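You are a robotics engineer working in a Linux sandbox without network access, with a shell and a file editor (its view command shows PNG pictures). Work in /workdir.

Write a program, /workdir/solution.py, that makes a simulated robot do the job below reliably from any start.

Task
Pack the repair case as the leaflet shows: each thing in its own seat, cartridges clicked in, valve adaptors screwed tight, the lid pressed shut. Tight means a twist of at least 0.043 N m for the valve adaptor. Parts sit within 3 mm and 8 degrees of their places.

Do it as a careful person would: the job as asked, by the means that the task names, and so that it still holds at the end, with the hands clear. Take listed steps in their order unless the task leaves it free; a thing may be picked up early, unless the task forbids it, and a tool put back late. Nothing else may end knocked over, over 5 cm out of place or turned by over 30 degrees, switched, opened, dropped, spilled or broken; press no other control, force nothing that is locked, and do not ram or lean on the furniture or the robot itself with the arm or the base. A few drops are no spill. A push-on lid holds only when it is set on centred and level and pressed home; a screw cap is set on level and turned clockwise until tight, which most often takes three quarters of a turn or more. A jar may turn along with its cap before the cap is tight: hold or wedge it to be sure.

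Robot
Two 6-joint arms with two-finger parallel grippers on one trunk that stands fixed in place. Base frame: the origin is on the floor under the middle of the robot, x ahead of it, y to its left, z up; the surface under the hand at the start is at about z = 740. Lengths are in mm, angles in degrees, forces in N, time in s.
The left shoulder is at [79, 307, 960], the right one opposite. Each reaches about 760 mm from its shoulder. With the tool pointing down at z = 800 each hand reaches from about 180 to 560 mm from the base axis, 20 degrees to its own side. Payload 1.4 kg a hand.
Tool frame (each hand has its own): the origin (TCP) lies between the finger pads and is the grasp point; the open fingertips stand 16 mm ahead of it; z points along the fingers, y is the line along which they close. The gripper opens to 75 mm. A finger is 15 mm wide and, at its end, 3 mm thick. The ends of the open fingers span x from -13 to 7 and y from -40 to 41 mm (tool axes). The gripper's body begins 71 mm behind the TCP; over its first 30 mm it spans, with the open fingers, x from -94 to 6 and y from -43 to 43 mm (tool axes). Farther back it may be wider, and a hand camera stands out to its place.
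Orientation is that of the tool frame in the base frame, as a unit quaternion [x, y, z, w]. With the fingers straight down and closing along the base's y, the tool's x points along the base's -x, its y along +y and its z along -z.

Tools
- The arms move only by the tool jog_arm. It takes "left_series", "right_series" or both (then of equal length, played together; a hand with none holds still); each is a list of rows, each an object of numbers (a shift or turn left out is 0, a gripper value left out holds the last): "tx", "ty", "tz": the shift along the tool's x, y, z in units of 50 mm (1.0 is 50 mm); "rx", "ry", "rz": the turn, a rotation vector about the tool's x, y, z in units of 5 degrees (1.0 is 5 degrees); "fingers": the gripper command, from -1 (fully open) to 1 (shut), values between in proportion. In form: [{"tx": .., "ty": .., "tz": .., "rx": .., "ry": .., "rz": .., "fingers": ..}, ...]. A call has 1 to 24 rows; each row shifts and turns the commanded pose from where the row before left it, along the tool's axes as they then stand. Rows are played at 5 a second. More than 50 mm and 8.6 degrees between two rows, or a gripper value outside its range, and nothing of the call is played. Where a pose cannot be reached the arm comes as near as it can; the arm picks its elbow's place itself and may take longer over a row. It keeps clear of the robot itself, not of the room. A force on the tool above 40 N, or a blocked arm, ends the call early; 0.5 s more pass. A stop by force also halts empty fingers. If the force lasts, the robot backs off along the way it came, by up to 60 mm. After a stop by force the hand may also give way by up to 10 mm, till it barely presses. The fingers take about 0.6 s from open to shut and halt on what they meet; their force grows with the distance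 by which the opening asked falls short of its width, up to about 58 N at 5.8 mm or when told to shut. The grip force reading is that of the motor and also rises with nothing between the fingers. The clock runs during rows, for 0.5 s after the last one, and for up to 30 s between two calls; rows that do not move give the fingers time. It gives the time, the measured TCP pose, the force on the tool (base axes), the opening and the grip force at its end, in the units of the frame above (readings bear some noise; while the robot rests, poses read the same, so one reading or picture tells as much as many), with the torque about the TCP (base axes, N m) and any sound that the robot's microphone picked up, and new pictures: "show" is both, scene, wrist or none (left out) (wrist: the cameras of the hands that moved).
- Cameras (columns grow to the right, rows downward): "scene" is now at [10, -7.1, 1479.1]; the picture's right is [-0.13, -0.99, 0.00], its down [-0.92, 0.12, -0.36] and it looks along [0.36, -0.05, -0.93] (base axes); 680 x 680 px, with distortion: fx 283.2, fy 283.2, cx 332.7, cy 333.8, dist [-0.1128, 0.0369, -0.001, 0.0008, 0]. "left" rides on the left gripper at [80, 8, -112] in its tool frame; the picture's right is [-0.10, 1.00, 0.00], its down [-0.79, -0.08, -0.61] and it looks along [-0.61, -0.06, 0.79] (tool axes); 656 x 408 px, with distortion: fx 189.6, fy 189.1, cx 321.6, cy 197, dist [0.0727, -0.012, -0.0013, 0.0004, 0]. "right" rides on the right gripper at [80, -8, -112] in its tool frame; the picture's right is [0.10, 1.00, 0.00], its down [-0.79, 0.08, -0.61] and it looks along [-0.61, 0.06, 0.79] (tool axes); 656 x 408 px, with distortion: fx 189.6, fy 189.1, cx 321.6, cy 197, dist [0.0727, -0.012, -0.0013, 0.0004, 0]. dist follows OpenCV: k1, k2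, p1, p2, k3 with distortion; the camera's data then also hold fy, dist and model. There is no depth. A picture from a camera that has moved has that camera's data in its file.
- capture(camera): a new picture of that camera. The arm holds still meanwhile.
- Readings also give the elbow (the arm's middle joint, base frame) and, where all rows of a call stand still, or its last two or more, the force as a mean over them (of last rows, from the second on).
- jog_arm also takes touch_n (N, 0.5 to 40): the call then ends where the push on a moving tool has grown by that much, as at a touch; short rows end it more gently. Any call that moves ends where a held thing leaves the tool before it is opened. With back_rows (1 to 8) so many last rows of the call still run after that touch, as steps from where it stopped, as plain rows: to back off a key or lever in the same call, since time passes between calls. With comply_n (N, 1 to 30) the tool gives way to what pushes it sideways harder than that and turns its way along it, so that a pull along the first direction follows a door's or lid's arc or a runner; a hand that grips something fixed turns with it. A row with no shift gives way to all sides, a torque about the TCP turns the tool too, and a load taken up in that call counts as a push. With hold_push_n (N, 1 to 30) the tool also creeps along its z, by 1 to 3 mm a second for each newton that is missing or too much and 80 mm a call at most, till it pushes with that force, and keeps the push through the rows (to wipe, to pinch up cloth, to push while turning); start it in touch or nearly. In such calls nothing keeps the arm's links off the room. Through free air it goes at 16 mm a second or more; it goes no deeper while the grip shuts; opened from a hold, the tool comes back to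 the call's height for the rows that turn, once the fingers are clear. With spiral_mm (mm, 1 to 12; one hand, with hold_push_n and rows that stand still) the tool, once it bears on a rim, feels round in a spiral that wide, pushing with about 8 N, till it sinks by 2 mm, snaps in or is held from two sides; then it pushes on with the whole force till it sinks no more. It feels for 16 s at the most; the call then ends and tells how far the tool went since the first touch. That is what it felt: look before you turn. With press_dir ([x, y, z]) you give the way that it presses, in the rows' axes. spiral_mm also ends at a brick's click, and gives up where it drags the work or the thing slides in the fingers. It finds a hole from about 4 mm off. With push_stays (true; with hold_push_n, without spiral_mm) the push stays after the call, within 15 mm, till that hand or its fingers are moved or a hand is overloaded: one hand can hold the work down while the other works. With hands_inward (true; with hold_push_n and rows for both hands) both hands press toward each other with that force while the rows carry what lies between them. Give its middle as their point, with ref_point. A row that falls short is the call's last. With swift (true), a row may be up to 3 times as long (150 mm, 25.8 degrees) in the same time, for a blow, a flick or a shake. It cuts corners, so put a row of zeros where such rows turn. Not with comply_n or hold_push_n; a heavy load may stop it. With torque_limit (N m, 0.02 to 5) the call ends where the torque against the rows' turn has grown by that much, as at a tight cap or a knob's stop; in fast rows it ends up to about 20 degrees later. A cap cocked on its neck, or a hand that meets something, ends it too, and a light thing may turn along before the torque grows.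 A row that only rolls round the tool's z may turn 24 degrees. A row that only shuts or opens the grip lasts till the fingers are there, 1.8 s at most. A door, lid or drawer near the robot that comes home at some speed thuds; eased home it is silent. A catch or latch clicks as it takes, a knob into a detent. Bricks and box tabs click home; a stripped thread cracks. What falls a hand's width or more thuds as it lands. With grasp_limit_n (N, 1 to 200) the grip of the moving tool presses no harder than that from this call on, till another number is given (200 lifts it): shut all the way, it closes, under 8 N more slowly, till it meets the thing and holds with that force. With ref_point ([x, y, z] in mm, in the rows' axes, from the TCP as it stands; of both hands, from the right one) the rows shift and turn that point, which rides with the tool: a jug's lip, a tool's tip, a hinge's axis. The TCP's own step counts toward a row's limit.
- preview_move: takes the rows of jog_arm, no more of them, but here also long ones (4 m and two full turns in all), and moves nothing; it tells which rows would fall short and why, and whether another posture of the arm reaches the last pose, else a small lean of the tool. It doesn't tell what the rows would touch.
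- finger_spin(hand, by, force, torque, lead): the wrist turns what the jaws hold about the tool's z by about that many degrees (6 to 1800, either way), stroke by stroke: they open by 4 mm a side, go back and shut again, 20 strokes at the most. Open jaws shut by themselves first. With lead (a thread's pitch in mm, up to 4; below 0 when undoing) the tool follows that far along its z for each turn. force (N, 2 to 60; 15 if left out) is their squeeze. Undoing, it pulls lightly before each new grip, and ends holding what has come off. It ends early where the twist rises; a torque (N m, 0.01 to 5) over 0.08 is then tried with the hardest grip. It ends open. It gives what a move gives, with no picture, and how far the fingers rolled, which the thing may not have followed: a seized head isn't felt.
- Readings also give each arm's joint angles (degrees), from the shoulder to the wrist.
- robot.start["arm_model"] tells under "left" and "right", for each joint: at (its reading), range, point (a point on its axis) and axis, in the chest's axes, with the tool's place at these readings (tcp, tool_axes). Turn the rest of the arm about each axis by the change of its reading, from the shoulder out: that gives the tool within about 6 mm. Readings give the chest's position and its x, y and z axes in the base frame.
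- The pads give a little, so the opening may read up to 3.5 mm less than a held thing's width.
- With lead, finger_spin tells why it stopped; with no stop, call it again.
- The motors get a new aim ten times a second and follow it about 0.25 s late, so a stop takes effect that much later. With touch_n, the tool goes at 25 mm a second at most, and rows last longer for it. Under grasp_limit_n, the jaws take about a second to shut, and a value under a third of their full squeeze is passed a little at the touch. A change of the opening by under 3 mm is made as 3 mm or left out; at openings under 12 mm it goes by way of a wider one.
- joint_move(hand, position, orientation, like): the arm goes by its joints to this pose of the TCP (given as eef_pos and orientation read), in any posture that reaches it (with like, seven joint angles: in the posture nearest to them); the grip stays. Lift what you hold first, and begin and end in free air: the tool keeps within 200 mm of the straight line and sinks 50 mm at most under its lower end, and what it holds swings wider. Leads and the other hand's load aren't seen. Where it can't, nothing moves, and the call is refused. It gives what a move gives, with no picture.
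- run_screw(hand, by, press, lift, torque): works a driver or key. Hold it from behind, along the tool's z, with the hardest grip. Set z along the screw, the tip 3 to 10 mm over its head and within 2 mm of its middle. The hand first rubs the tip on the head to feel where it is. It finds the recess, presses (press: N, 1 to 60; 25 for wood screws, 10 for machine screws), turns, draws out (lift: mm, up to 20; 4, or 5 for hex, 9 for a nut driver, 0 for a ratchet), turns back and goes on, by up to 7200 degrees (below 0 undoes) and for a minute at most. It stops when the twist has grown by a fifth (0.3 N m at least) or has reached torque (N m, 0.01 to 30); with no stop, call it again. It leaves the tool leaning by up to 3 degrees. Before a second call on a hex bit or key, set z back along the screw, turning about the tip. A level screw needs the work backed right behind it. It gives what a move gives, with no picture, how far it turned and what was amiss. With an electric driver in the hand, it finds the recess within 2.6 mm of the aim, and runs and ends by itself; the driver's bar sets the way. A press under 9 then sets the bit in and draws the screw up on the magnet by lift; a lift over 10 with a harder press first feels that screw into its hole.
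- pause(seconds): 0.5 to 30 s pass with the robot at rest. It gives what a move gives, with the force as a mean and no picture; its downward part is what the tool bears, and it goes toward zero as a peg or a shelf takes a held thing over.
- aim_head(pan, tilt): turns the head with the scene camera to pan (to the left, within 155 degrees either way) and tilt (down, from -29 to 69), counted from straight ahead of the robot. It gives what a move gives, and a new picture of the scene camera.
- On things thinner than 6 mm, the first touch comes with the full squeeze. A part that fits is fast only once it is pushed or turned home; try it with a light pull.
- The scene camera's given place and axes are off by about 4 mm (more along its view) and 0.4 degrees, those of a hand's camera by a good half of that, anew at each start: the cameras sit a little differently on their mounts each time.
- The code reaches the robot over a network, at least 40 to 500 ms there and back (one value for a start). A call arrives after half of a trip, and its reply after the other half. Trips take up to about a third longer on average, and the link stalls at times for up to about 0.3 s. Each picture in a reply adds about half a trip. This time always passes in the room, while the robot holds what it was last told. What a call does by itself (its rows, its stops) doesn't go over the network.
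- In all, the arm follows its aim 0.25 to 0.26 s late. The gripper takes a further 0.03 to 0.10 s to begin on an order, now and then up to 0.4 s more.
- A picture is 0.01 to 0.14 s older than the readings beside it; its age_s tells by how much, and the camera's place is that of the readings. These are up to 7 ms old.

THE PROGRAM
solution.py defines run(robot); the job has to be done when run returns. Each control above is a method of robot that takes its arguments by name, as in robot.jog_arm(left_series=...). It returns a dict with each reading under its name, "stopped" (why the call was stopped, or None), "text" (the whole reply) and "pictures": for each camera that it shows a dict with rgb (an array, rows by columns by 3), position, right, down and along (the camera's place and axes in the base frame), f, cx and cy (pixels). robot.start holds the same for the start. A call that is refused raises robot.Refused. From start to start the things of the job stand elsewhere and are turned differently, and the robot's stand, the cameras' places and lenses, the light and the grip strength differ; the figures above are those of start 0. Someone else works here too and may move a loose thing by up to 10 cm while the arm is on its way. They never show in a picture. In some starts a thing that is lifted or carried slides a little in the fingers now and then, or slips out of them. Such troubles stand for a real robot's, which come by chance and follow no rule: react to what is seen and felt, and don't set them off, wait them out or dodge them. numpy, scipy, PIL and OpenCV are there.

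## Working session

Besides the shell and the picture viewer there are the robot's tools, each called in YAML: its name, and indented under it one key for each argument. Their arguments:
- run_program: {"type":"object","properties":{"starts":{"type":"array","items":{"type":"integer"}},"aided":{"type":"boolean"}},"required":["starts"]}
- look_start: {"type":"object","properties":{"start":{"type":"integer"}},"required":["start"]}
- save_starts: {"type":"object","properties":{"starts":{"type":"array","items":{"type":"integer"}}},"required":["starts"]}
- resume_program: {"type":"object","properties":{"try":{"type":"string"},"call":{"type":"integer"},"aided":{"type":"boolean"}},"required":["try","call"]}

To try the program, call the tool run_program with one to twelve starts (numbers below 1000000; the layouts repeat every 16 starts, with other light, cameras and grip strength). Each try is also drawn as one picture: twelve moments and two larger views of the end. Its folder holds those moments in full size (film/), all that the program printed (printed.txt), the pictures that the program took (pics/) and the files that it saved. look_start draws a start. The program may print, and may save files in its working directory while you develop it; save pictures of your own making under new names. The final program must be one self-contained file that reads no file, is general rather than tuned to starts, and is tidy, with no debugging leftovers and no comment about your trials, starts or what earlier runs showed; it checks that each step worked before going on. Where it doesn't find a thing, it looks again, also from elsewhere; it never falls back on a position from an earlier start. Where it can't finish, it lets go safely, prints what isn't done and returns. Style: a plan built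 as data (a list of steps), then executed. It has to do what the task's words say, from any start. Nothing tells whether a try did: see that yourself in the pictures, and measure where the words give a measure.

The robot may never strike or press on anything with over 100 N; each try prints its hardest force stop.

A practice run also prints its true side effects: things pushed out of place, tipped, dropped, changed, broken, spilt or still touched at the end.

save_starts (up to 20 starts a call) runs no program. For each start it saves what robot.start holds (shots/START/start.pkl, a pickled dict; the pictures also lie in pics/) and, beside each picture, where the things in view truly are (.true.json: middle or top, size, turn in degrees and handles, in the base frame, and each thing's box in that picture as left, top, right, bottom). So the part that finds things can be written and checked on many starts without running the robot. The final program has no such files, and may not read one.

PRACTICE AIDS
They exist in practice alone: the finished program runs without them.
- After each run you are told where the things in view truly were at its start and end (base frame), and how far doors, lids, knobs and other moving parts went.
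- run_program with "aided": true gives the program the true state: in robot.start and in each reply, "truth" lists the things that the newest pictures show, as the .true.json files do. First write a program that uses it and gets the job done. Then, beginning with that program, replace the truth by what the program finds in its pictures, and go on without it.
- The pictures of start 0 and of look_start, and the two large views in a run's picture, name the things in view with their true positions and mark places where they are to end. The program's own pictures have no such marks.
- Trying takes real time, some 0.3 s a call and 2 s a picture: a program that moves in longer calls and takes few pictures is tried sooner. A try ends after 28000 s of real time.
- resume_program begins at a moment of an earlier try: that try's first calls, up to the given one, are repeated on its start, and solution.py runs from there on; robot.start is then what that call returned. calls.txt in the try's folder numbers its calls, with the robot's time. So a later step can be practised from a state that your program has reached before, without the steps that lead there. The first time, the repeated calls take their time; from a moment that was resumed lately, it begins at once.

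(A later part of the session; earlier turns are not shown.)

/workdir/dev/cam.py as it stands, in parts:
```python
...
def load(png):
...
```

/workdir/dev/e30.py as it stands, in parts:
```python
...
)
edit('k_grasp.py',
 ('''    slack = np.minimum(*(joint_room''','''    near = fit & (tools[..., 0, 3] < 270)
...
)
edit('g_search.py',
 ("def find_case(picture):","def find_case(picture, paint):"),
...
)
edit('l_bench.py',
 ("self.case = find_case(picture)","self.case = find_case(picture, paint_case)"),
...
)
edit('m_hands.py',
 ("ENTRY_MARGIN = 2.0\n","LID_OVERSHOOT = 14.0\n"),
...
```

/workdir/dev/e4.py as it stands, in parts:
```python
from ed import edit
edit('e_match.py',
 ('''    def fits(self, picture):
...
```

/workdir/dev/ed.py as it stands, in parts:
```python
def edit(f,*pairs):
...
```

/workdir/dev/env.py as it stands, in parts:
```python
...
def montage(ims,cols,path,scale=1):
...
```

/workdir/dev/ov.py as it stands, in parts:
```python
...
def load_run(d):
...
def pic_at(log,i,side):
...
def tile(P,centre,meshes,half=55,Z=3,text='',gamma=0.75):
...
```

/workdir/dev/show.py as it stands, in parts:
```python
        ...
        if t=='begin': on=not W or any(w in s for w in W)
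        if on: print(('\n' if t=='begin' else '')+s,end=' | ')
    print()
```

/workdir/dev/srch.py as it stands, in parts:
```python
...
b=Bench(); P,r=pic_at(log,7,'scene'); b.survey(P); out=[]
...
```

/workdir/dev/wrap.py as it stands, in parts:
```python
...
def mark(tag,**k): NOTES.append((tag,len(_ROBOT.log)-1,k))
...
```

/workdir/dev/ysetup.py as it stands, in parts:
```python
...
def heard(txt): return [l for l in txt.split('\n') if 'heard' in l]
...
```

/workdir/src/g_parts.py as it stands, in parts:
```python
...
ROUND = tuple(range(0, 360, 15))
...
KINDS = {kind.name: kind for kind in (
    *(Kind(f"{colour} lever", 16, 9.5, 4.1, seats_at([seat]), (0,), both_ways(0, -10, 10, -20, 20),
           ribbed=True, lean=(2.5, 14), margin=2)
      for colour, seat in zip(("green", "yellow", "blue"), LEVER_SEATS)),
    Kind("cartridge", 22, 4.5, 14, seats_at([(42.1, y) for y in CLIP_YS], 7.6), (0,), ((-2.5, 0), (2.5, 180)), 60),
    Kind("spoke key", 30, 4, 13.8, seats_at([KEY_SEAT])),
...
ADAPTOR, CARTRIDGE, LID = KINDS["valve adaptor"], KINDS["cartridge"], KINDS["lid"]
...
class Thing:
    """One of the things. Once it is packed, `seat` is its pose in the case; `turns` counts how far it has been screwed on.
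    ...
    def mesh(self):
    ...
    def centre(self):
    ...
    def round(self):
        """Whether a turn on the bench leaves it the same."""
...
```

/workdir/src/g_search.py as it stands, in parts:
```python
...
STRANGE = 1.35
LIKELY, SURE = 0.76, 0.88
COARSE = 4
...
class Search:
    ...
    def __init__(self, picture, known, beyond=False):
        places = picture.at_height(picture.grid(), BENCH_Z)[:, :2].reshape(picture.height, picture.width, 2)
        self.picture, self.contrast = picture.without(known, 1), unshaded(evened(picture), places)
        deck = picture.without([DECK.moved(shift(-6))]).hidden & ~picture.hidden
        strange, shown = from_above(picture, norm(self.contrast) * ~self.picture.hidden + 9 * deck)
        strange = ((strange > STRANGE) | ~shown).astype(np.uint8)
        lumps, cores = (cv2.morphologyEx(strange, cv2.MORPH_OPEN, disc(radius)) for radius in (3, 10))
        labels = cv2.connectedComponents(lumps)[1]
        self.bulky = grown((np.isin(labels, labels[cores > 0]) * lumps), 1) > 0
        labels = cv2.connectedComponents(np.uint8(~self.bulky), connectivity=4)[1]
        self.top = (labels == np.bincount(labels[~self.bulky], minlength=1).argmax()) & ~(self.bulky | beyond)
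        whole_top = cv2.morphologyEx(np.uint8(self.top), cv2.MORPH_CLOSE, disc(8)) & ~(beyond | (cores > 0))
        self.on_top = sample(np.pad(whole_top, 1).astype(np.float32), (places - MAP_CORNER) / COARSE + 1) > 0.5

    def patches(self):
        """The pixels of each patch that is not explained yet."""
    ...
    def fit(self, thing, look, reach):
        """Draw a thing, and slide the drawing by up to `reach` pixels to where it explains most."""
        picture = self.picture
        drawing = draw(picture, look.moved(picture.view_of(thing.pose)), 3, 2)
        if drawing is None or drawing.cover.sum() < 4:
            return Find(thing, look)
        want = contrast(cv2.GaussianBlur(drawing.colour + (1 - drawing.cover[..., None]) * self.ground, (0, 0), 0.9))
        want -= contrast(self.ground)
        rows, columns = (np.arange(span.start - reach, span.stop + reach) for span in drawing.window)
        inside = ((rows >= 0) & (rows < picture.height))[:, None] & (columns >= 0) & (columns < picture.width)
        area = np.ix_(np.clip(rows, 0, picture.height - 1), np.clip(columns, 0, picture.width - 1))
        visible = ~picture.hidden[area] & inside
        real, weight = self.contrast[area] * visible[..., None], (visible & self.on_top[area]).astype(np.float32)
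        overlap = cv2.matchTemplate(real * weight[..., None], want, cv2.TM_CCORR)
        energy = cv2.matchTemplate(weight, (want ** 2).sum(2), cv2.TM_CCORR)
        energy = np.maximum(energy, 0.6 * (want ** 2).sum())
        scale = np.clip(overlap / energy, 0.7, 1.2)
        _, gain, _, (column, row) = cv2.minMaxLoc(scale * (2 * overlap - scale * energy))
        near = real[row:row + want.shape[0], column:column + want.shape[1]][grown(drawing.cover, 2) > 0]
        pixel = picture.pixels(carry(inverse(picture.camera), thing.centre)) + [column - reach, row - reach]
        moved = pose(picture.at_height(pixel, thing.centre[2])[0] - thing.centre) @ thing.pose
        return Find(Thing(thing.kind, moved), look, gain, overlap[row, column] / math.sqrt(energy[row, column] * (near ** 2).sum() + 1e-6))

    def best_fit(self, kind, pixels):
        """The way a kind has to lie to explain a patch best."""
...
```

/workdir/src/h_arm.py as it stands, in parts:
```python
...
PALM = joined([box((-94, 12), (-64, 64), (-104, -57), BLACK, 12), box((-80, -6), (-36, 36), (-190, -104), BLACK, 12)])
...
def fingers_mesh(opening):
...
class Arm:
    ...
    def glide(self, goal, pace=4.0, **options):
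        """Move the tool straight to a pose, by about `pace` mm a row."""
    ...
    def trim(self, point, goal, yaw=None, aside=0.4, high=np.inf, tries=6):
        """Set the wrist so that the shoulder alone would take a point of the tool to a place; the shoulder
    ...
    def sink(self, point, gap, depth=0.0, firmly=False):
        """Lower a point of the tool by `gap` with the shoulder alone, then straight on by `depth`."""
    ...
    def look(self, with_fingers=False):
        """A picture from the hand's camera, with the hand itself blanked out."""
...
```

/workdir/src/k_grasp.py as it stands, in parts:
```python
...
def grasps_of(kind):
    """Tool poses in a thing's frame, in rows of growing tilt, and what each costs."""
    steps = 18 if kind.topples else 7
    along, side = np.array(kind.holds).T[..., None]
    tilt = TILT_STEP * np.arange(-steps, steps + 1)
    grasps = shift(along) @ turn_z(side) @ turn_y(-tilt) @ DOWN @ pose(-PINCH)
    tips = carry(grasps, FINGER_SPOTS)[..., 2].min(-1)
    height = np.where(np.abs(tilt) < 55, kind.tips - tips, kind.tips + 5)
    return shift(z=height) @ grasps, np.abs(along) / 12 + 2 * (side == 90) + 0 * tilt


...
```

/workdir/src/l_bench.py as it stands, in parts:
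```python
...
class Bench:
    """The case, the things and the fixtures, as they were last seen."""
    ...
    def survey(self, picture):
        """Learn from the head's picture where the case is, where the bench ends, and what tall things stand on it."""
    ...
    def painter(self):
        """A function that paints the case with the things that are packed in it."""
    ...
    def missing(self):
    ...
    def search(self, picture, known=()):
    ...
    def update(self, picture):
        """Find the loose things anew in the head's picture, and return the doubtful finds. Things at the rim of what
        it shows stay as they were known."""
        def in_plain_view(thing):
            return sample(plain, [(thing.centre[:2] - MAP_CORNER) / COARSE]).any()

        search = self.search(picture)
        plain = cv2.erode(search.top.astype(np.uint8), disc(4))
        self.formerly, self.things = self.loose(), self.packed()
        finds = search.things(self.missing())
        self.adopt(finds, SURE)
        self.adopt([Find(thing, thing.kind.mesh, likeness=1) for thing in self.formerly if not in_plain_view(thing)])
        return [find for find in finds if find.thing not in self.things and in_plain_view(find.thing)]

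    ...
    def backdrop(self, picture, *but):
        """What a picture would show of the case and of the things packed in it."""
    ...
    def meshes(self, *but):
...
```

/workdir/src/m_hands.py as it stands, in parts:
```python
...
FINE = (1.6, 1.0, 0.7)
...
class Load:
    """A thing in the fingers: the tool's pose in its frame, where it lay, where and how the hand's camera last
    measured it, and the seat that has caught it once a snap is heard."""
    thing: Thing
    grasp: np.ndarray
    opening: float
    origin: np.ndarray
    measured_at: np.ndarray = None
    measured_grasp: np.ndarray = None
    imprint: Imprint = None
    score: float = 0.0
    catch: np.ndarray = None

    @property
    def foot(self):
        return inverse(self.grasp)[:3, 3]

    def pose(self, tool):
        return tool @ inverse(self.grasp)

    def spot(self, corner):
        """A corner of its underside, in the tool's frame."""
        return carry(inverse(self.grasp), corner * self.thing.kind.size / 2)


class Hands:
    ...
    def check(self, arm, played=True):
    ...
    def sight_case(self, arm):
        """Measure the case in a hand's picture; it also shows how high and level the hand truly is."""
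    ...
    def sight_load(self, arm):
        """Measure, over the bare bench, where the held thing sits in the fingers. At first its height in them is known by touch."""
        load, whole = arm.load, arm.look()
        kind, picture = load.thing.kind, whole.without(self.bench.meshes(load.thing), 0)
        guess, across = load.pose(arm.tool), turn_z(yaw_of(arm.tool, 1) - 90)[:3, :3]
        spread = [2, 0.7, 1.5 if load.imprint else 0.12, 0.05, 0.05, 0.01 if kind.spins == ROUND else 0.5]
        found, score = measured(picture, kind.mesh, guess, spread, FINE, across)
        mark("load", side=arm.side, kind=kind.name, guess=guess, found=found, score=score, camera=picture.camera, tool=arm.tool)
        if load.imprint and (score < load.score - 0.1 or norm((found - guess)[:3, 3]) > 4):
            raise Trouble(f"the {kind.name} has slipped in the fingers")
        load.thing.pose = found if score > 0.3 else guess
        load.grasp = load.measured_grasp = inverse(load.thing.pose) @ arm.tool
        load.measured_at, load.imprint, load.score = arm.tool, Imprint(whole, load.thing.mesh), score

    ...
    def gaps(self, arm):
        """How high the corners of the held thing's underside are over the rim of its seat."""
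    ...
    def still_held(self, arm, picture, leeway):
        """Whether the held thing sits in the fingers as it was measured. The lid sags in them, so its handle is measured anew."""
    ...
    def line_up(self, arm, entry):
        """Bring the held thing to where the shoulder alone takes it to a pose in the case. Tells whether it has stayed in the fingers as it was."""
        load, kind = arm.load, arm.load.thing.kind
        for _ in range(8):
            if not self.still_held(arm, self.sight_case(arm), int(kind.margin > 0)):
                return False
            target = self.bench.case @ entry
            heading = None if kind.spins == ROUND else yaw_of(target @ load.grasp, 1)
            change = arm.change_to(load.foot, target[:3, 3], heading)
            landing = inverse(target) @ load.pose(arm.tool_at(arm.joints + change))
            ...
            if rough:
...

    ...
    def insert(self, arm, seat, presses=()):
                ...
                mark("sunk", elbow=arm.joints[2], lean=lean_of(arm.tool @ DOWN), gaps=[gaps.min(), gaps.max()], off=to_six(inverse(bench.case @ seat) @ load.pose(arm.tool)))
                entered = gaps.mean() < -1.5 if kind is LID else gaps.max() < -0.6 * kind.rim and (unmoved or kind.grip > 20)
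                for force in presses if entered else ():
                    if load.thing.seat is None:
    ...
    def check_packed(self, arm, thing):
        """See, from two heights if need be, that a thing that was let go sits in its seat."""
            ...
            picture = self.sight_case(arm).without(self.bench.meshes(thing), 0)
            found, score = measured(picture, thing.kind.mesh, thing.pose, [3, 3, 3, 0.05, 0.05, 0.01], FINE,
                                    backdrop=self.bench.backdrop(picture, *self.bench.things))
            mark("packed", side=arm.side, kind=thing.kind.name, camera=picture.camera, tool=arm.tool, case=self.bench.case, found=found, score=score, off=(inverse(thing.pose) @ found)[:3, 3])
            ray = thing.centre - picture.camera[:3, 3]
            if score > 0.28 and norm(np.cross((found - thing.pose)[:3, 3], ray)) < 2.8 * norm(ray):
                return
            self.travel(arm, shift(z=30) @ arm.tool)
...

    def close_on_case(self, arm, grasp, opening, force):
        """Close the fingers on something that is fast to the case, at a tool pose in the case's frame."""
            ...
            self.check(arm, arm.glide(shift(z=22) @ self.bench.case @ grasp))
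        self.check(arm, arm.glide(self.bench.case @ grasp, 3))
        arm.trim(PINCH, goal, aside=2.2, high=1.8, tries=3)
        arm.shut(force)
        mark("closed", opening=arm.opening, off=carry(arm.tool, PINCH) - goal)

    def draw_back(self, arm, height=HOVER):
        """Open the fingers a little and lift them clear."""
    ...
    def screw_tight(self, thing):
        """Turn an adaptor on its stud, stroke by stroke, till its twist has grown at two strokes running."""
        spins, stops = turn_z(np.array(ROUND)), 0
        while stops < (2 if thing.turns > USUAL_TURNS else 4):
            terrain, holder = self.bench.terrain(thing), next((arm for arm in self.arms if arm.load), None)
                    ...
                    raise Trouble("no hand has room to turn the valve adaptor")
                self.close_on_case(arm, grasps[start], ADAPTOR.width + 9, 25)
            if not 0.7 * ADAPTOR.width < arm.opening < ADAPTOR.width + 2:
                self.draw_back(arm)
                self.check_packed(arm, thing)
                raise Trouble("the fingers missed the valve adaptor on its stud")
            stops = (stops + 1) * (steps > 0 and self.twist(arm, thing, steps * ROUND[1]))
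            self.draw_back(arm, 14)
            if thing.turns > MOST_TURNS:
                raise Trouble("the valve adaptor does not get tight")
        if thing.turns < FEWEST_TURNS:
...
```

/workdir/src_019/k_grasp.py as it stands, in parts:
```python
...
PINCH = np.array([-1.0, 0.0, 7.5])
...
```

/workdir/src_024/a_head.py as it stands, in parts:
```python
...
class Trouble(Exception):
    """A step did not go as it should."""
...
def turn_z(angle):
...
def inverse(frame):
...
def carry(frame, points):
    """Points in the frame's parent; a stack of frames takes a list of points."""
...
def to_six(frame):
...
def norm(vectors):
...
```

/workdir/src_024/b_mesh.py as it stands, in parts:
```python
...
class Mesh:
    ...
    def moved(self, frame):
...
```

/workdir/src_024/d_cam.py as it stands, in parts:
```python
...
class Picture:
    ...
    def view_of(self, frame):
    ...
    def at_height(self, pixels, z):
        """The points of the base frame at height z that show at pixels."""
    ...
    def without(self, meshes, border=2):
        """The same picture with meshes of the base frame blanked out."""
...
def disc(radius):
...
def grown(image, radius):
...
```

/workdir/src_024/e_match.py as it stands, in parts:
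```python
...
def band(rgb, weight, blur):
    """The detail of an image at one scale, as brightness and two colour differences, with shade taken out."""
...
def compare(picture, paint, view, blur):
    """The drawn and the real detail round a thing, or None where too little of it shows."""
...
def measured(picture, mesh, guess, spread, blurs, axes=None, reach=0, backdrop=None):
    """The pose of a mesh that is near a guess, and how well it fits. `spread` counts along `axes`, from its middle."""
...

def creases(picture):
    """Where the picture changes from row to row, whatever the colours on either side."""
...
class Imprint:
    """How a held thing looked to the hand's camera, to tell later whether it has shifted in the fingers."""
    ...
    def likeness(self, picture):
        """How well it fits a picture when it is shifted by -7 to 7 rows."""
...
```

View /workdir/v/ov.png

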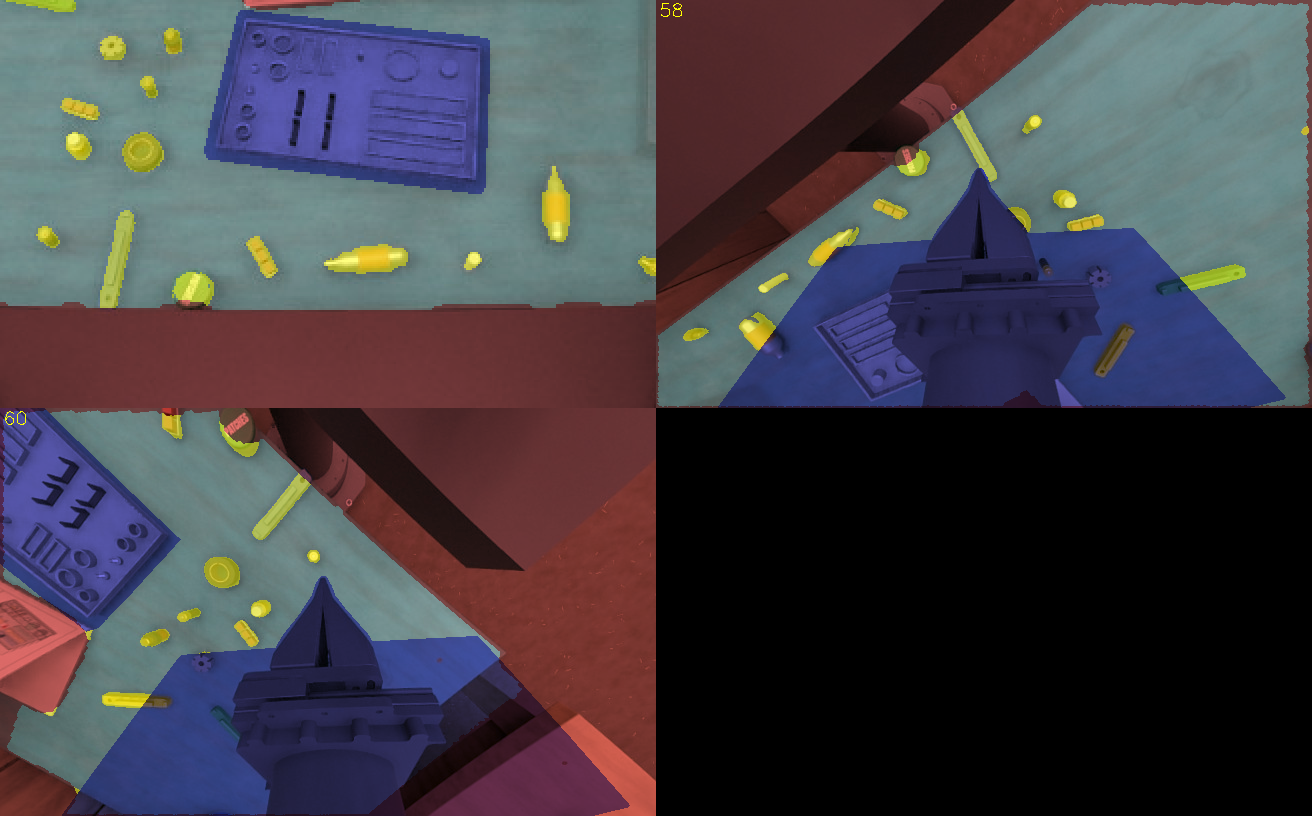

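```bash
cd /workdir/dev && ls -d ../runs/*/ | tr '\n' ' ' | fold -w 200; for d in ../runs/0{10,11,21,24,26,27}_*; do [ -f $d/log.pkl ] && echo -n "${d##*/} "; done; echo; cat > pk.py <<'E'
from ov import *
import glob
def stands_out(picture, mesh, place, backdrop):
    found = compare(picture, painter(mesh, backdrop), picture.view_of(place), 1.0)
    if found is None: return np.nan, np.nan
    drawing, want, real, usable = found
    bare = band(cv2.GaussianBlur(backdrop[drawing.window], (0, 0), 0.8), np.float32(~picture.hidden[drawing.window]), 1.0)
    c=lambda a,b:(a[usable]*b[usable]).sum()/math.sqrt((a[usable]**2).sum()*(b[usable]**2).sum()+1e-9)
    return c(want,real), c(bare,real)
R={}
for d in sorted(glob.glob('../runs/024_*')+glob.glob('../runs/027_*')):
    log,notes=load_run(d); b=Bench(); step=None; done=[]
    for t,i,k in notes:
        if t=='begin': step=k['kind']
        if t!='packed': continue
        K=KINDS[k['kind']]; b.case=k['case']; seat=min(K.seats,key=lambda s:norm((b.case@s-k['found'])[:2,3]))
        sp=min(turn_z(np.array(K.spins)),key=lambda s:norm(to_six(inverse(b.case@seat@s)@k['found'])[3:]))
        done=[(KK,s) for KK,s in done if not(KK is K and norm((s-seat)[:2,3])<1)]
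        if K.name in('spoke key',) and not any(KK is CARTRIDGE for KK,s in done): done+=[(CARTRIDGE,s) for s in CARTRIDGE.seats]
        if K.name in('lamp cell',) and not any(KK is ADAPTOR for KK,s in done): done+=[(ADAPTOR,s) for s in ADAPTOR.seats]
        b.things=[Thing(KK,b.case@s,s) for KK,s in done]
        P,r=pic_at(log,i,k['side']); P.camera=k['camera']; P=P.without([PALM.moved(k['tool']),fingers_mesh(r[k['side']+'_width']).moved(k['tool'])],1).without(b.meshes(),0)
        back=b.backdrop(P,*b.things)
        tests=[(K,seat@sp,'pos')]+[(KK,s,'neg') for KK in KINDS.values() if KK not in(LID,CARTRIDGE,ADAPTOR) for s in KK.seats if norm((s-seat)[:2,3])<60 and norm((s-seat)[:2,3])>1 and not any(norm((s-s2)[:2,3])<1 for _,s2 in done)]
        for KK,s,w in tests:
            f,sc=measured(P,KK.mesh,b.case@s,[3,3,3,.05,.05,.01],FINE,backdrop=back)
            a,e=stands_out(P,KK.mesh,f,back); ray=f[:3,3]-P.camera[:3,3]; off=norm(np.cross((f-b.case@s)[:3,3],ray))/norm(ray)
            R.setdefault((KK.name,w),[]).append((sc,a-e,off,d[-7:],i))
        done.append((K,seat@sp))
for key in sorted(R):
    v=sorted(R[key],key=lambda x:x[1]); v=v[:9] if key[1]=='pos' else v[::-1][:9]
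    print(key,len(R[key]),' '.join(f'{s:.2f}/{g:.2f}/{o:.1f}' for s,g,o,_,_ in v), v[0][3:])
E
python3 pk.py
```

```text
../runs/002_start5/ ../runs/003_start5/ ../runs/004_start7/ ../runs/005_start7/ ../runs/006_start7/ ../runs/007_start10/ ../runs/008_start10/ ../runs/009_start26/ ../runs/010_start0/ ../runs/010_start
1/ ../runs/010_start2/ ../runs/010_start3/ ../runs/010_start4/ ../runs/010_start5/ ../runs/010_start6/ ../runs/010_start7/ ../runs/011_start10/ ../runs/011_start11/ ../runs/011_start12/ ../runs/011_st
art13/ ../runs/011_start14/ ../runs/011_start15/ ../runs/011_start8/ ../runs/011_start9/ ../runs/012_start0/ ../runs/013_start0/ ../runs/014_start0/ ../runs/015_start0/ ../runs/016_start0/ ../runs/016
_start10/ ../runs/016_start12/ ../runs/016_start3/ ../runs/017_start0/ ../runs/017_start10/ ../runs/017_start12/ ../runs/017_start3/ ../runs/018_start10/ ../runs/018_start13/ ../runs/018_start3/ ../ru
ns/018_start7/ ../runs/019_start0/ ../runs/019_start2/ ../runs/019_start4/ ../runs/019_start5/ ../runs/020_start12/ ../runs/020_start3/ ../runs/020_start6/ ../runs/020_start8/ ../runs/021_start1/ ../r
uns/021_start11/ ../runs/021_start13/ ../runs/021_start5/ ../runs/022_start7/ ../runs/023_start0/ ../runs/023_start2/ ../runs/023_start4/ ../runs/023_start7/ ../runs/024_start0/ ../runs/024_start14/ .
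./runs/024_start7/ ../runs/024_start9/ ../runs/025_start7/ ../runs/026_start11/ ../runs/026_start14/ ../runs/026_start5/ ../runs/026_start9/ ../runs/027_start17/ ../runs/027_start18/ ../runs/027_start
19/ ../runs/027_start20/ 010_start0 010_start1 010_start2 010_start3 010_start4 010_start5 010_start6 010_start7 011_start10 011_start11 011_start12 011_start13 011_start14 011_start15 011_start8 011_start9 021_start1 021_start11 021_start13 021_start5 024_start0 024_start14 024_start7 024_start9 026_start11 026_start14 026_start5 026_start9 027_start17 027_start18 027_start19 027_start20 
('blue lever', 'neg') 8 0.24/-0.31/4.0 0.25/-0.37/3.0 0.09/-0.46/1.2 0.07/-0.51/1.9 0.07/-0.54/3.0 0.23/-0.54/2.8 0.11/-0.55/2.9 0.05/-0.72/0.6 ('_start0', 175)
('blue lever', 'pos') 8 0.45/0.22/0.7 0.49/0.23/0.3 0.58/0.26/0.8 0.50/0.29/0.2 0.53/0.31/1.4 0.57/0.33/0.3 0.50/0.38/0.5 0.62/0.42/1.3 ('start20', 348)
('brake pad', 'neg') 16 0.30/-0.17/3.1 0.36/-0.22/3.4 0.45/-0.25/1.8 0.54/-0.33/0.7 0.18/-0.35/2.1 0.26/-0.36/2.0 0.37/-0.38/2.9 0.30/-0.38/3.8 0.35/-0.40/0.8 ('start20', 703)
('brake pad', 'pos') 16 0.31/-0.39/0.6 0.59/0.55/1.3 0.60/0.55/1.0 0.62/0.59/1.1 0.61/0.60/1.0 0.62/0.61/1.2 0.60/0.61/1.1 0.73/0.61/1.4 0.55/0.61/0.8 ('start17', 726)
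('chalk', 'neg') 14 0.72/0.11/1.6 0.61/0.01/1.4 0.47/-0.03/1.5 0.68/-0.05/1.3 0.68/-0.13/2.4 0.51/-0.20/1.6 0.50/-0.22/2.8 0.50/-0.23/1.9 0.50/-0.24/2.1 ('start20', 1178)
('chalk', 'pos') 6 0.81/0.48/1.0 0.80/0.51/0.7 0.87/0.74/1.4 0.88/0.75/1.0 0.85/0.83/0.5 0.85/0.85/0.7 ('start18', 1144)
('glue pot', 'neg') 36 0.49/0.13/0.6 0.47/-0.31/1.3 0.29/-0.32/0.5 0.41/-0.35/0.6 0.44/-0.36/1.7 0.37/-0.39/0.4 0.40/-0.41/3.4 0.35/-0.41/2.9 0.36/-0.41/3.0 ('start18', 1114)
('glue pot', 'pos') 6 0.76/0.69/1.4 0.83/0.78/1.0 0.81/0.79/0.4 0.74/0.79/0.6 0.81/0.79/1.1 0.82/1.00/1.3 ('_start9', 1177)
('green lever', 'pos') 8 0.51/0.06/1.4 0.55/0.11/0.6 0.56/0.14/0.9 0.46/0.15/1.8 0.61/0.15/0.9 0.44/0.21/1.7 0.61/0.22/1.6 0.56/0.35/1.7 ('start17', 366)
('inflator head', 'neg') 20 0.35/-0.39/1.1 0.37/-0.45/2.9 0.31/-0.52/2.8 0.25/-0.58/1.8 0.33/-0.58/0.6 0.24/-0.58/2.9 0.07/-0.60/5.3 0.24/-0.62/2.3 0.22/-0.62/2.3 ('start20', 734)
('inflator head', 'pos') 8 0.83/0.77/0.8 0.70/0.80/1.8 0.74/0.82/0.4 0.69/0.85/1.5 0.75/0.85/1.2 0.82/0.88/0.6 0.93/1.06/1.1 0.90/1.09/0.9 ('_start0', 1017)
('lamp cell', 'neg') 26 0.57/-0.02/2.6 0.58/-0.05/2.2 0.63/-0.08/2.8 0.57/-0.09/1.9 0.48/-0.16/0.6 0.51/-0.29/2.7 0.57/-0.30/3.3 0.54/-0.30/3.3 0.48/-0.31/3.1 ('_start0', 932)
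('lamp cell', 'pos') 16 0.61/0.37/1.3 0.62/0.42/1.3 0.59/0.47/1.6 0.76/0.48/0.6 0.58/0.48/1.7 0.60/0.51/1.1 0.76/0.53/0.8 0.62/0.53/1.0 0.70/0.57/0.8 ('start17', 1121)
('patch tin', 'neg') 17 0.46/-0.23/1.0 0.52/-0.24/0.7 0.42/-0.24/0.7 0.30/-0.28/4.2 0.32/-0.28/1.2 0.55/-0.30/1.2 0.40/-0.30/0.9 0.46/-0.31/0.4 0.33/-0.33/0.9 ('_start7', 98)
('patch tin', 'pos') 7 0.57/0.41/1.2 0.61/0.43/1.2 0.69/0.49/0.9 0.65/0.57/1.4 0.71/0.62/1.3 0.71/0.63/1.0 0.68/0.65/1.5 ('_start0', 366)
('rim tape', 'neg') 15 0.42/-0.33/5.0 0.49/-0.36/7.6 0.34/-0.40/5.2 0.35/-0.42/6.7 0.36/-0.43/6.7 0.17/-0.46/2.5 0.24/-0.49/4.8 0.31/-0.49/4.6 0.13/-0.51/0.4 ('start14', 906)
('rim tape', 'pos') 8 0.81/0.81/0.6 0.85/0.85/0.7 0.86/0.86/0.6 0.85/0.86/0.3 0.84/0.87/1.1 0.81/0.87/0.4 0.84/0.88/1.0 0.83/0.96/0.7 ('_start0', 412)
('spoke key', 'pos') 8 0.52/0.43/1.2 0.52/0.53/0.8 0.44/0.57/1.1 0.62/0.61/1.3 0.52/0.62/0.9 0.63/0.63/1.0 0.60/0.83/0.8 0.68/0.98/0.1 ('_start7', 339)
('valve adaptor', 'pos') 12 0.85/0.65/0.4 0.84/0.71/0.2 0.85/0.72/0.4 0.85/0.74/1.0 0.84/0.75/1.3 0.86/0.76/0.6 0.84/0.76/1.2 0.84/0.76/0.9 0.86/0.79/0.7 ('start19', 806)
('yellow lever', 'neg') 8 0.42/0.25/2.1 0.51/0.01/1.4 0.43/-0.02/2.5 0.37/-0.04/3.0 0.45/-0.05/1.6 0.36/-0.11/1.8 0.38/-0.15/3.6 0.19/-0.39/0.1 ('start18', 155)
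('yellow lever', 'pos') 8 0.68/0.68/0.3 0.62/0.69/0.1 0.60/0.69/0.2 0.64/0.69/0.2 0.68/0.71/0.8 0.70/0.72/0.4 0.63/0.77/0.1 0.65/0.78/0.2 ('start18', 244)
```

```bash
cd /workdir/dev && python3 - <<'E'
s=open('pk.py').read()
a=s.index('def stands_out'); b=s.index('R={}')
s=s[:a]+'''BL=float(sys.argv[1]); HW=np.array([1,float(sys.argv[2]),float(sys.argv[2])])
def stands_out(picture, mesh, place, backdrop):
    drawing, want, real, usable = compare(picture, painter(mesh, backdrop), picture.view_of(place), BL)
    bare = band(backdrop[drawing.window], np.float32(~picture.hidden[drawing.window]), BL)
    want, bare, real = ((x[usable]*HW).ravel() for x in (want,bare,real))
    return want@real/norm(want)/norm(real), bare@real/norm(bare)/norm(real)
'''+s[b:]
s=s.replace("        for KK,s,w in tests:\n","        P0=P\n        for KK,s,w in tests:\n            P=P0 if w=='pos' else P0.without([K.mesh.moved(b.case@seat@sp)],0)\n").replace("v[:9] if key[1]=='pos' else v[::-1][:9]","v[:4] if key[1]=='pos' else v[::-1][:4]").replace("{s:.2f}/{g:.2f}/{o:.1f}","{g:.2f}").replace("v[0][3:])","end=' | ')").replace("print(key,len(R[key])","print(*key")
open('pk.py','w').write(s)
E
(python3 pk.py 1.6 2.5 > /tmp/a.txt &  python3 pk.py 1.0 3 > /tmp/b.txt; wait); fold -w 220 /tmp/a.txt; echo; fold -w 220 /tmp/b.txt
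```

```text
blue lever neg -0.17 -0.20 -0.20 -0.21 | blue lever pos 0.62 0.67 0.68 0.68 | brake pad neg 0.01 0.01 -0.11 -0.19 | brake pad pos -0.51 0.83 0.86 0.87 | chalk neg 0.19 0.18 0.08 0.03 | chalk pos 0.52 0.56 0.79 0.81 | glu
e pot neg 0.42 -0.11 -0.14 -0.17 | glue pot pos 0.85 0.88 0.90 0.91 | green lever pos 0.41 0.46 0.49 0.54 | inflator head neg -0.47 -0.51 -0.52 -0.54 | inflator head pos 0.89 0.91 0.94 0.96 | lamp cell neg 0.02 -0.06 -0.
07 -0.08 | lamp cell pos 0.63 0.64 0.69 0.71 | patch tin neg 0.14 0.06 -0.01 -0.08 | patch tin pos 0.45 0.49 0.65 0.69 | rim tape neg -0.25 -0.37 -0.38 -0.38 | rim tape pos 0.86 0.87 0.88 0.88 | spoke key pos 0.49 0.69 0
.74 0.75 | valve adaptor pos 0.77 0.79 0.79 0.79 | yellow lever neg 0.40 0.25 0.20 0.16 | yellow lever pos 0.82 0.82 0.84 0.84 | 
blue lever neg -0.05 -0.12 -0.17 -0.19 | blue lever pos 0.56 0.63 0.64 0.65 | brake pad neg -0.06 -0.07 -0.14 -0.14 | brake pad pos -0.32 0.80 0.83 0.83 | chalk neg 0.07 -0.03 -0.05 -0.07 | chalk pos 0.49 0.49 0.72 0.73 
| glue pot neg 0.48 -0.09 -0.17 -0.20 | glue pot pos 0.73 0.79 0.80 0.81 | green lever pos 0.27 0.30 0.35 0.39 | inflator head neg -0.54 -0.55 -0.57 -0.65 | inflator head pos 0.83 0.84 0.87 0.89 | lamp cell neg -0.07 -0.
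16 -0.16 -0.18 | lamp cell pos 0.62 0.67 0.68 0.69 | patch tin neg 0.17 0.11 0.01 -0.00 | patch tin pos 0.48 0.54 0.63 0.72 | rim tape neg -0.29 -0.45 -0.46 -0.46 | rim tape pos 0.82 0.85 0.85 0.86 | spoke key pos 0.41 0
.52 0.57 0.61 | valve adaptor pos 0.83 0.86 0.86 0.86 | yellow lever neg 0.37 0.30 0.29 0.22 | yellow lever pos 0.88 0.88 0.88 0.88 | 
```

```bash
cd /workdir/dev && cat > sv.py <<'E'
from ov import *
import glob,json
# survey test on all head pictures: lowest likeness of true finds, misses, false finds
NAME={'lever':'tyre lever','spoke key':'round spoke key','chalk':'marking chalk','cartridge':'gas cartridge'}
part=int(sys.argv[1])
ds=[d for d in sorted(glob.glob('../runs/02[1467]_*')+glob.glob('../runs/01[01]_*'))][part::2]
for d in ds:
    log=pickle.load(open(d+'/log.pkl','rb'))
    i=next(i for i,(c,a,r) in enumerate(log) if c=='aim_head') if '/02' in d else max(i for i,(c,a,r) in enumerate(log) if isinstance(r,dict) and 'scene' in r.get('pictures',{}))
    P,r=pic_at(log,i,'scene'); b=Bench()
    try: b.survey(P)
    except Trouble as t: print(d,t); continue
    doubt=b.update(P)
    print(d[8:],'sure',len(b.things),'missing',[k.name for k in b.missing()],'doubt',[(f.thing.kind.name,round(float(f.likeness),2),f.thing.centre[:2].round().tolist()) for f in doubt])
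E
python3 - <<'E'
from ed import edit
edit('g_search.py',("LIKELY, SURE = 0.76, 0.88","LIKELY, SURE = 0.68, 0.88"),("cv2.MORPH_CLOSE, disc(8))","cv2.MORPH_CLOSE, disc(16))"))
edit('l_bench.py',("return [find for find in finds if find.thing not in self.things and in_plain_view(find.thing)]","return [find for find in finds if find.thing not in self.things and find.thing.kind in self.missing()]"))
E
(python3 sv.py 0 > /tmp/a.txt 2>&1 &  python3 sv.py 1 > /tmp/b.txt 2>&1; wait); cat /tmp/a.txt /tmp/b.txt | sort | grep -v "missing \[\] doubt \[\]" | cut -c1-330;  python3 srch.py ../runs/027_start19 58 60 "patch tin"
```

```text
010_start0 sure 17 missing ['patch tin'] doubt [('patch tin', 0.87, [439.0, 11.0])]
010_start3 sure 17 missing ['patch tin'] doubt [('patch tin', 0.8, [204.0, 136.0])]
010_start6 sure 17 missing ['yellow lever'] doubt []
010_start7 sure 14 missing ['cartridge', 'lamp cell', 'chalk', 'glue pot'] doubt [('cartridge', 0.78, [187.0, -487.0]), ('chalk', 0.78, [777.0, 583.0]), ('lamp cell', 0.74, [602.0, -653.0])]
011_start10 sure 16 missing ['rim tape', 'brake pad'] doubt [('rim tape', 0.8, [206.0, 389.0])]
011_start14 sure 17 missing ['spoke key'] doubt [('spoke key', 0.88, [455.0, 249.0])]
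011_start8 sure 17 missing ['patch tin'] doubt [('patch tin', 0.87, [350.0, 132.0])]
024_start0 sure 16 missing ['patch tin', 'chalk'] doubt [('patch tin', 0.86, [439.0, 13.0]), ('chalk', 0.69, [866.0, 417.0])]
024_start14 sure 17 missing ['spoke key'] doubt [('spoke key', 0.87, [455.0, 248.0])]
024_start7 sure 14 missing ['cartridge', 'lamp cell', 'chalk', 'glue pot'] doubt [('glue pot', 0.82, [206.0, -486.0]), ('chalk', 0.77, [776.0, 586.0]), ('lamp cell', 0.76, [222.0, -478.0])]
026_start14 sure 17 missing ['spoke key'] doubt [('spoke key', 0.84, [682.0, -185.0])]
027_start19 sure 17 missing ['patch tin'] doubt [('patch tin', 0.81, [210.0, 137.0])]
[('patch tin', np.float32(0.81), array([210., 137., 748.]))]
58 []
60 []
```

```bash
cd /workdir/dev && grep -n "LIKELY, SURE\|MORPH_CLOSE" ../src/g_search.py && grep -n "return \[find for" ../src/l_bench.py && python3 - <<'E'
from ov import *
log,notes=load_run('../runs/027_start19')
b=Bench(); P,r=pic_at(log,7,'scene'); b.survey(P); K=KINDS['patch tin']; out=[]
for t,i,k in notes:
    if t=='seek' and i in (58,60):
        P,r=pic_at(log,i,k['side']); P.camera=k['camera']; P=P.without([PALM.moved(k['tool']),fingers_mesh(0).moved(k['tool'])],1)
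        s=b.search(P)
        for px in s.patches():
            pl=P.at_height(px,748)[:,:2]
            if norm(pl.mean(0)-[208,136])<40:
                f=s.best_fit(K,px); print(i,len(px),f.likeness,f.gain,f.thing.centre, measured(P,K.mesh,f.thing.pose,[15,15,8,.05,.05,.01],(2.5,*FINE),reach=8)[1])
                out.append(tile(P,f.thing.centre,[(f.thing.mesh,(255,0,255))]))
                Q=P.without([]); Q.rgb=P.rgb.copy(); Q.rgb[~s.on_top]*=[1,.5,.5]; out.append(tile(Q,f.thing.centre,[]))
montage(out,4,'/workdir/v/ov.png')
E
```

```text
4:LIKELY, SURE = 0.68, 0.88
103:        whole_top = cv2.morphologyEx(np.uint8(self.top), cv2.MORPH_CLOSE, disc(16)) & ~(beyond | (cores > 0))
64:        return [find for find in finds if find.thing not in self.things and find.thing.kind in self.missing()]
58 604 0.64462334 3792.76806640625 [208.2 139.9 748.5] 0.6529688835144043
60 695 0.4381462 2114.8984375 [208.8 137.5 748.5] 0.6548404693603516
```

View /workdir/v/ov.png

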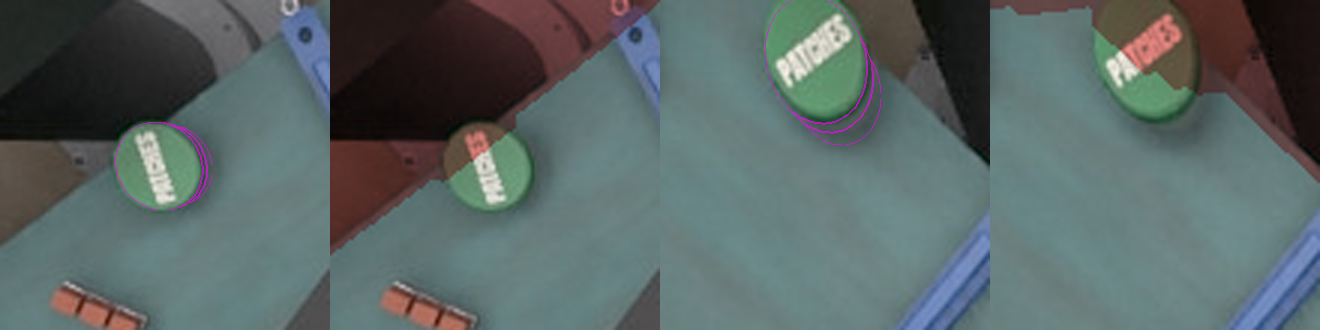

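```bash
cd /workdir/dev && python3 - <<'E'
from ed import edit
edit('g_search.py',("        near = real[row:row + want.shape[0], column:column + want.shape[1]][grown(drawing.cover, 2) > 0]",
"        near = (real * (0.4 + 0.6 * weight[..., None]))[row:row + want.shape[0], column:column + want.shape[1]][grown(drawing.cover, 2) > 0]"))
edit('e_match.py',("def creases(picture):",'''def stands_out(picture, mesh, place, backdrop):
    """Whether a picture is clearly more like a backdrop with a mesh on it than like the backdrop alone."""
    found = compare(picture, painter(mesh, backdrop), picture.view_of(place), 1.6)
    if found is None:
        return False
    drawing, want, real, usable = found
    bare = band(backdrop[drawing.window], np.float32(~picture.hidden[drawing.window]), 1.6)
    want, bare, real = ((detail[usable] * [1, 2.5, 2.5]).ravel() for detail in (want, bare, real))
    return (want / norm(want) - bare / norm(bare)) @ real > 0.22 * norm(real)


def creases(picture):'''))
edit('m_hands.py',
 ("""            found, score = measured(picture, thing.kind.mesh, thing.pose, [3, 3, 3, 0.05, 0.05, 0.01], FINE,
                                    backdrop=self.bench.backdrop(picture, *self.bench.things))
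""","""            backdrop = self.bench.backdrop(picture, *self.bench.things)
            found, score = measured(picture, thing.kind.mesh, thing.pose, [3, 3, 3, 0.05, 0.05, 0.01], FINE, backdrop=backdrop)
"""),
 ("""            if score > 0.28 and norm(np.cross((found - thing.pose)[:3, 3], ray)) < 2.8 * norm(ray):
""","""            aside = norm(np.cross((found - thing.pose)[:3, 3], ray)) / norm(ray)
            if score > 0.28 and aside < 2.8 and stands_out(picture, thing.kind.mesh, found, backdrop):
"""),
 ("""    measured it, and the seat that has caught it once a snap is heard.\"\"\"""",
  """    measured it, whether a second look has confirmed that, and the seat that has caught it once a snap is heard.\"\"\""""),
 ("    score: float = 0.0\n    catch", "    score: float = 0.0\n    confirmed: bool = False\n    catch"),
 ("""        load, whole = arm.load, arm.look()
""","""        load, whole = arm.load, arm.look()
        load.confirmed = load.imprint is not None and load.imprint.likeness(whole)[7] > 0.8
        mark("again", likeness=load.imprint and load.imprint.likeness(whole)[5:10] * 100)
        if load.confirmed:
            return
"""),
 ("            if not self.still_held(arm, self.sight_case(arm), int(kind.margin > 0)):\n", "            if not (self.still_held(arm, self.sight_case(arm), int(kind.margin > 0)) or load.confirmed):\n"),
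 ("""                entered = gaps.mean() < -1.5 if kind is LID else gaps.max() < -0.6 * kind.rim and (unmoved or kind.grip > 20)
""","""                aside = norm((load.pose(arm.tool) - bench.case @ seat)[:2, 3])
                entered = gaps.mean() < -1.5 if kind is LID else gaps.max() < -0.6 * kind.rim and aside < 5 and (unmoved or kind.grip > 20)
"""),
 ("""        self.check(arm, arm.glide(self.bench.case @ grasp, 3))
""","""        self.check(arm, arm.glide(self.bench.case @ grasp, 3))
        if carry(arm.tool, PINCH)[2] > goal[2] + 3.5:
            arm.sink(PINCH, -3)
            arm.trim(PINCH, goal, aside=1, tries=3)
            arm.sink(PINCH, carry(arm.tool, PINCH)[2] - goal[2])
"""),
 ("self.close_on_case(arm, grasps[start], ADAPTOR.width + 9, 25)","self.close_on_case(arm, grasps[start], ADAPTOR.width + 12, 25)"),
 ("""        spins, stops = turn_z(np.array(ROUND)), 0
""","""        spins, stops, misses = turn_z(np.array(ROUND)), 0, 0
"""),
 ("""                self.check_packed(arm, thing)
                raise Trouble("the fingers missed the valve adaptor on its stud")
""","""                self.check_packed(arm, thing)
                misses += 1
                if misses > 5:
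                    raise Trouble("the fingers keep missing the valve adaptor on its stud")
                continue
"""))
edit('k_grasp.py',("np.abs(along) / 12 + 2 * (side == 90)","np.abs(along) / 12 + 4 * (side == 90)"))
E
(python3 sv.py 0 > /tmp/a.txt 2>&1 &  python3 sv.py 1 > /tmp/b.txt 2>&1; wait); cat /tmp/a.txt /tmp/b.txt | sort | grep -v "missing \[\] doubt \[\]" | cut -c1-330;  python3 srch.py ../runs/027_start19 58 60 "patch tin"
python3 - <<'E'
from ov import *
import glob
# imprint likeness between successive load pictures
for d in sorted(glob.glob('../runs/024_*')+glob.glob('../runs/027_*')):
    log,notes=load_run(d); im=None; out=[]
    for t,i,k in notes:
        if t=='shut': im=None
        if t=='load':
            P,r=pic_at(log,i,k['side']); P.camera=k['camera']; P=P.without([PALM.moved(k['tool']),fingers_mesh(r[k['side']+'_width']).moved(k['tool'])],1)
            if im is not None: L=im.likeness(P); out.append(f"{k['kind'][-5:]}{i}:{L[7]:.2f}"+(f"/{L.max():.2f}@{L.argmax()-7}" if L.argmax()!=7 else ''))
            im=Imprint(P,KINDS[k['kind']].mesh.moved(k['found']))
    print(d[-11:],*out)
    print('   aside',[f"{i}:{np.hypot(*k['off'][:2]):.1f}" for t,i,k in notes if t=='sunk' and np.hypot(*k['off'][:2])>3])
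E
```

```text
010_start0 sure 17 missing ['patch tin'] doubt [('patch tin', 0.87, [439.0, 11.0])]
010_start3 sure 17 missing ['patch tin'] doubt [('patch tin', 0.84, [204.0, 136.0])]
010_start6 sure 17 missing ['yellow lever'] doubt []
010_start7 sure 15 missing ['lamp cell', 'chalk', 'glue pot'] doubt [('chalk', 0.78, [777.0, 583.0]), ('lamp cell', 0.74, [602.0, -653.0])]
011_start10 sure 17 missing ['brake pad'] doubt []
011_start14 sure 17 missing ['spoke key'] doubt [('spoke key', 0.88, [455.0, 249.0])]
011_start8 sure 17 missing ['patch tin'] doubt [('patch tin', 0.87, [350.0, 132.0])]
024_start0 sure 16 missing ['patch tin', 'chalk'] doubt [('patch tin', 0.86, [439.0, 13.0]), ('chalk', 0.69, [866.0, 417.0])]
024_start14 sure 17 missing ['spoke key'] doubt [('spoke key', 0.87, [455.0, 248.0])]
024_start7 sure 15 missing ['lamp cell', 'chalk', 'glue pot'] doubt [('chalk', 0.77, [776.0, 586.0]), ('lamp cell', 0.69, [804.0, -696.0])]
026_start14 sure 17 missing ['spoke key'] doubt [('spoke key', 0.84, [682.0, -185.0])]
027_start19 sure 17 missing ['patch tin'] doubt [('patch tin', 0.85, [210.0, 137.0])]
[('patch tin', np.float32(0.85), array([210., 137., 748.]))]
58 [('patch tin', np.float32(0.79), array([208., 140., 748.]))]
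60 []
/024_start0 aptor538:0.45/0.77@-1 aptor570:0.49/0.84@-1
   aside ['1160:4.4', '1179:6.9', '1202:6.9', '1248:6.3', '1261:9.5']
024_start14 e key840:-0.07/0.14@-2
   aside ['799:4.0', '806:3.4', '828:4.6', '836:5.5', '1563:3.3', '1577:10.0', '1595:12.1', '1612:16.4', '1690:9.3', '1703:11.2', '1717:11.5', '1731:16.4', '1745:8.5', '1773:13.8', '1871:11.5']
/024_start7
   aside ['444:12.2', '455:12.4', '977:3.6', '1213:8.1']
/024_start9
   aside ['187:3.8', '199:4.1', '209:6.5', '223:3.8', '1226:9.6', '1236:10.0']
027_start17 e pad686:0.91 e pad690:0.89 e pad694:0.92 e pad698:0.92 e pad702:0.92 e pad708:0.92 e pad712:0.93
   aside ['723:14.4', '1264:9.7']
027_start18  head1106:0.17/0.65@-1
   aside []
027_start19 ridge382:0.71
   aside ['1655:3.6']
027_start20 aptor982:0.44/0.87@-1
   aside []
```

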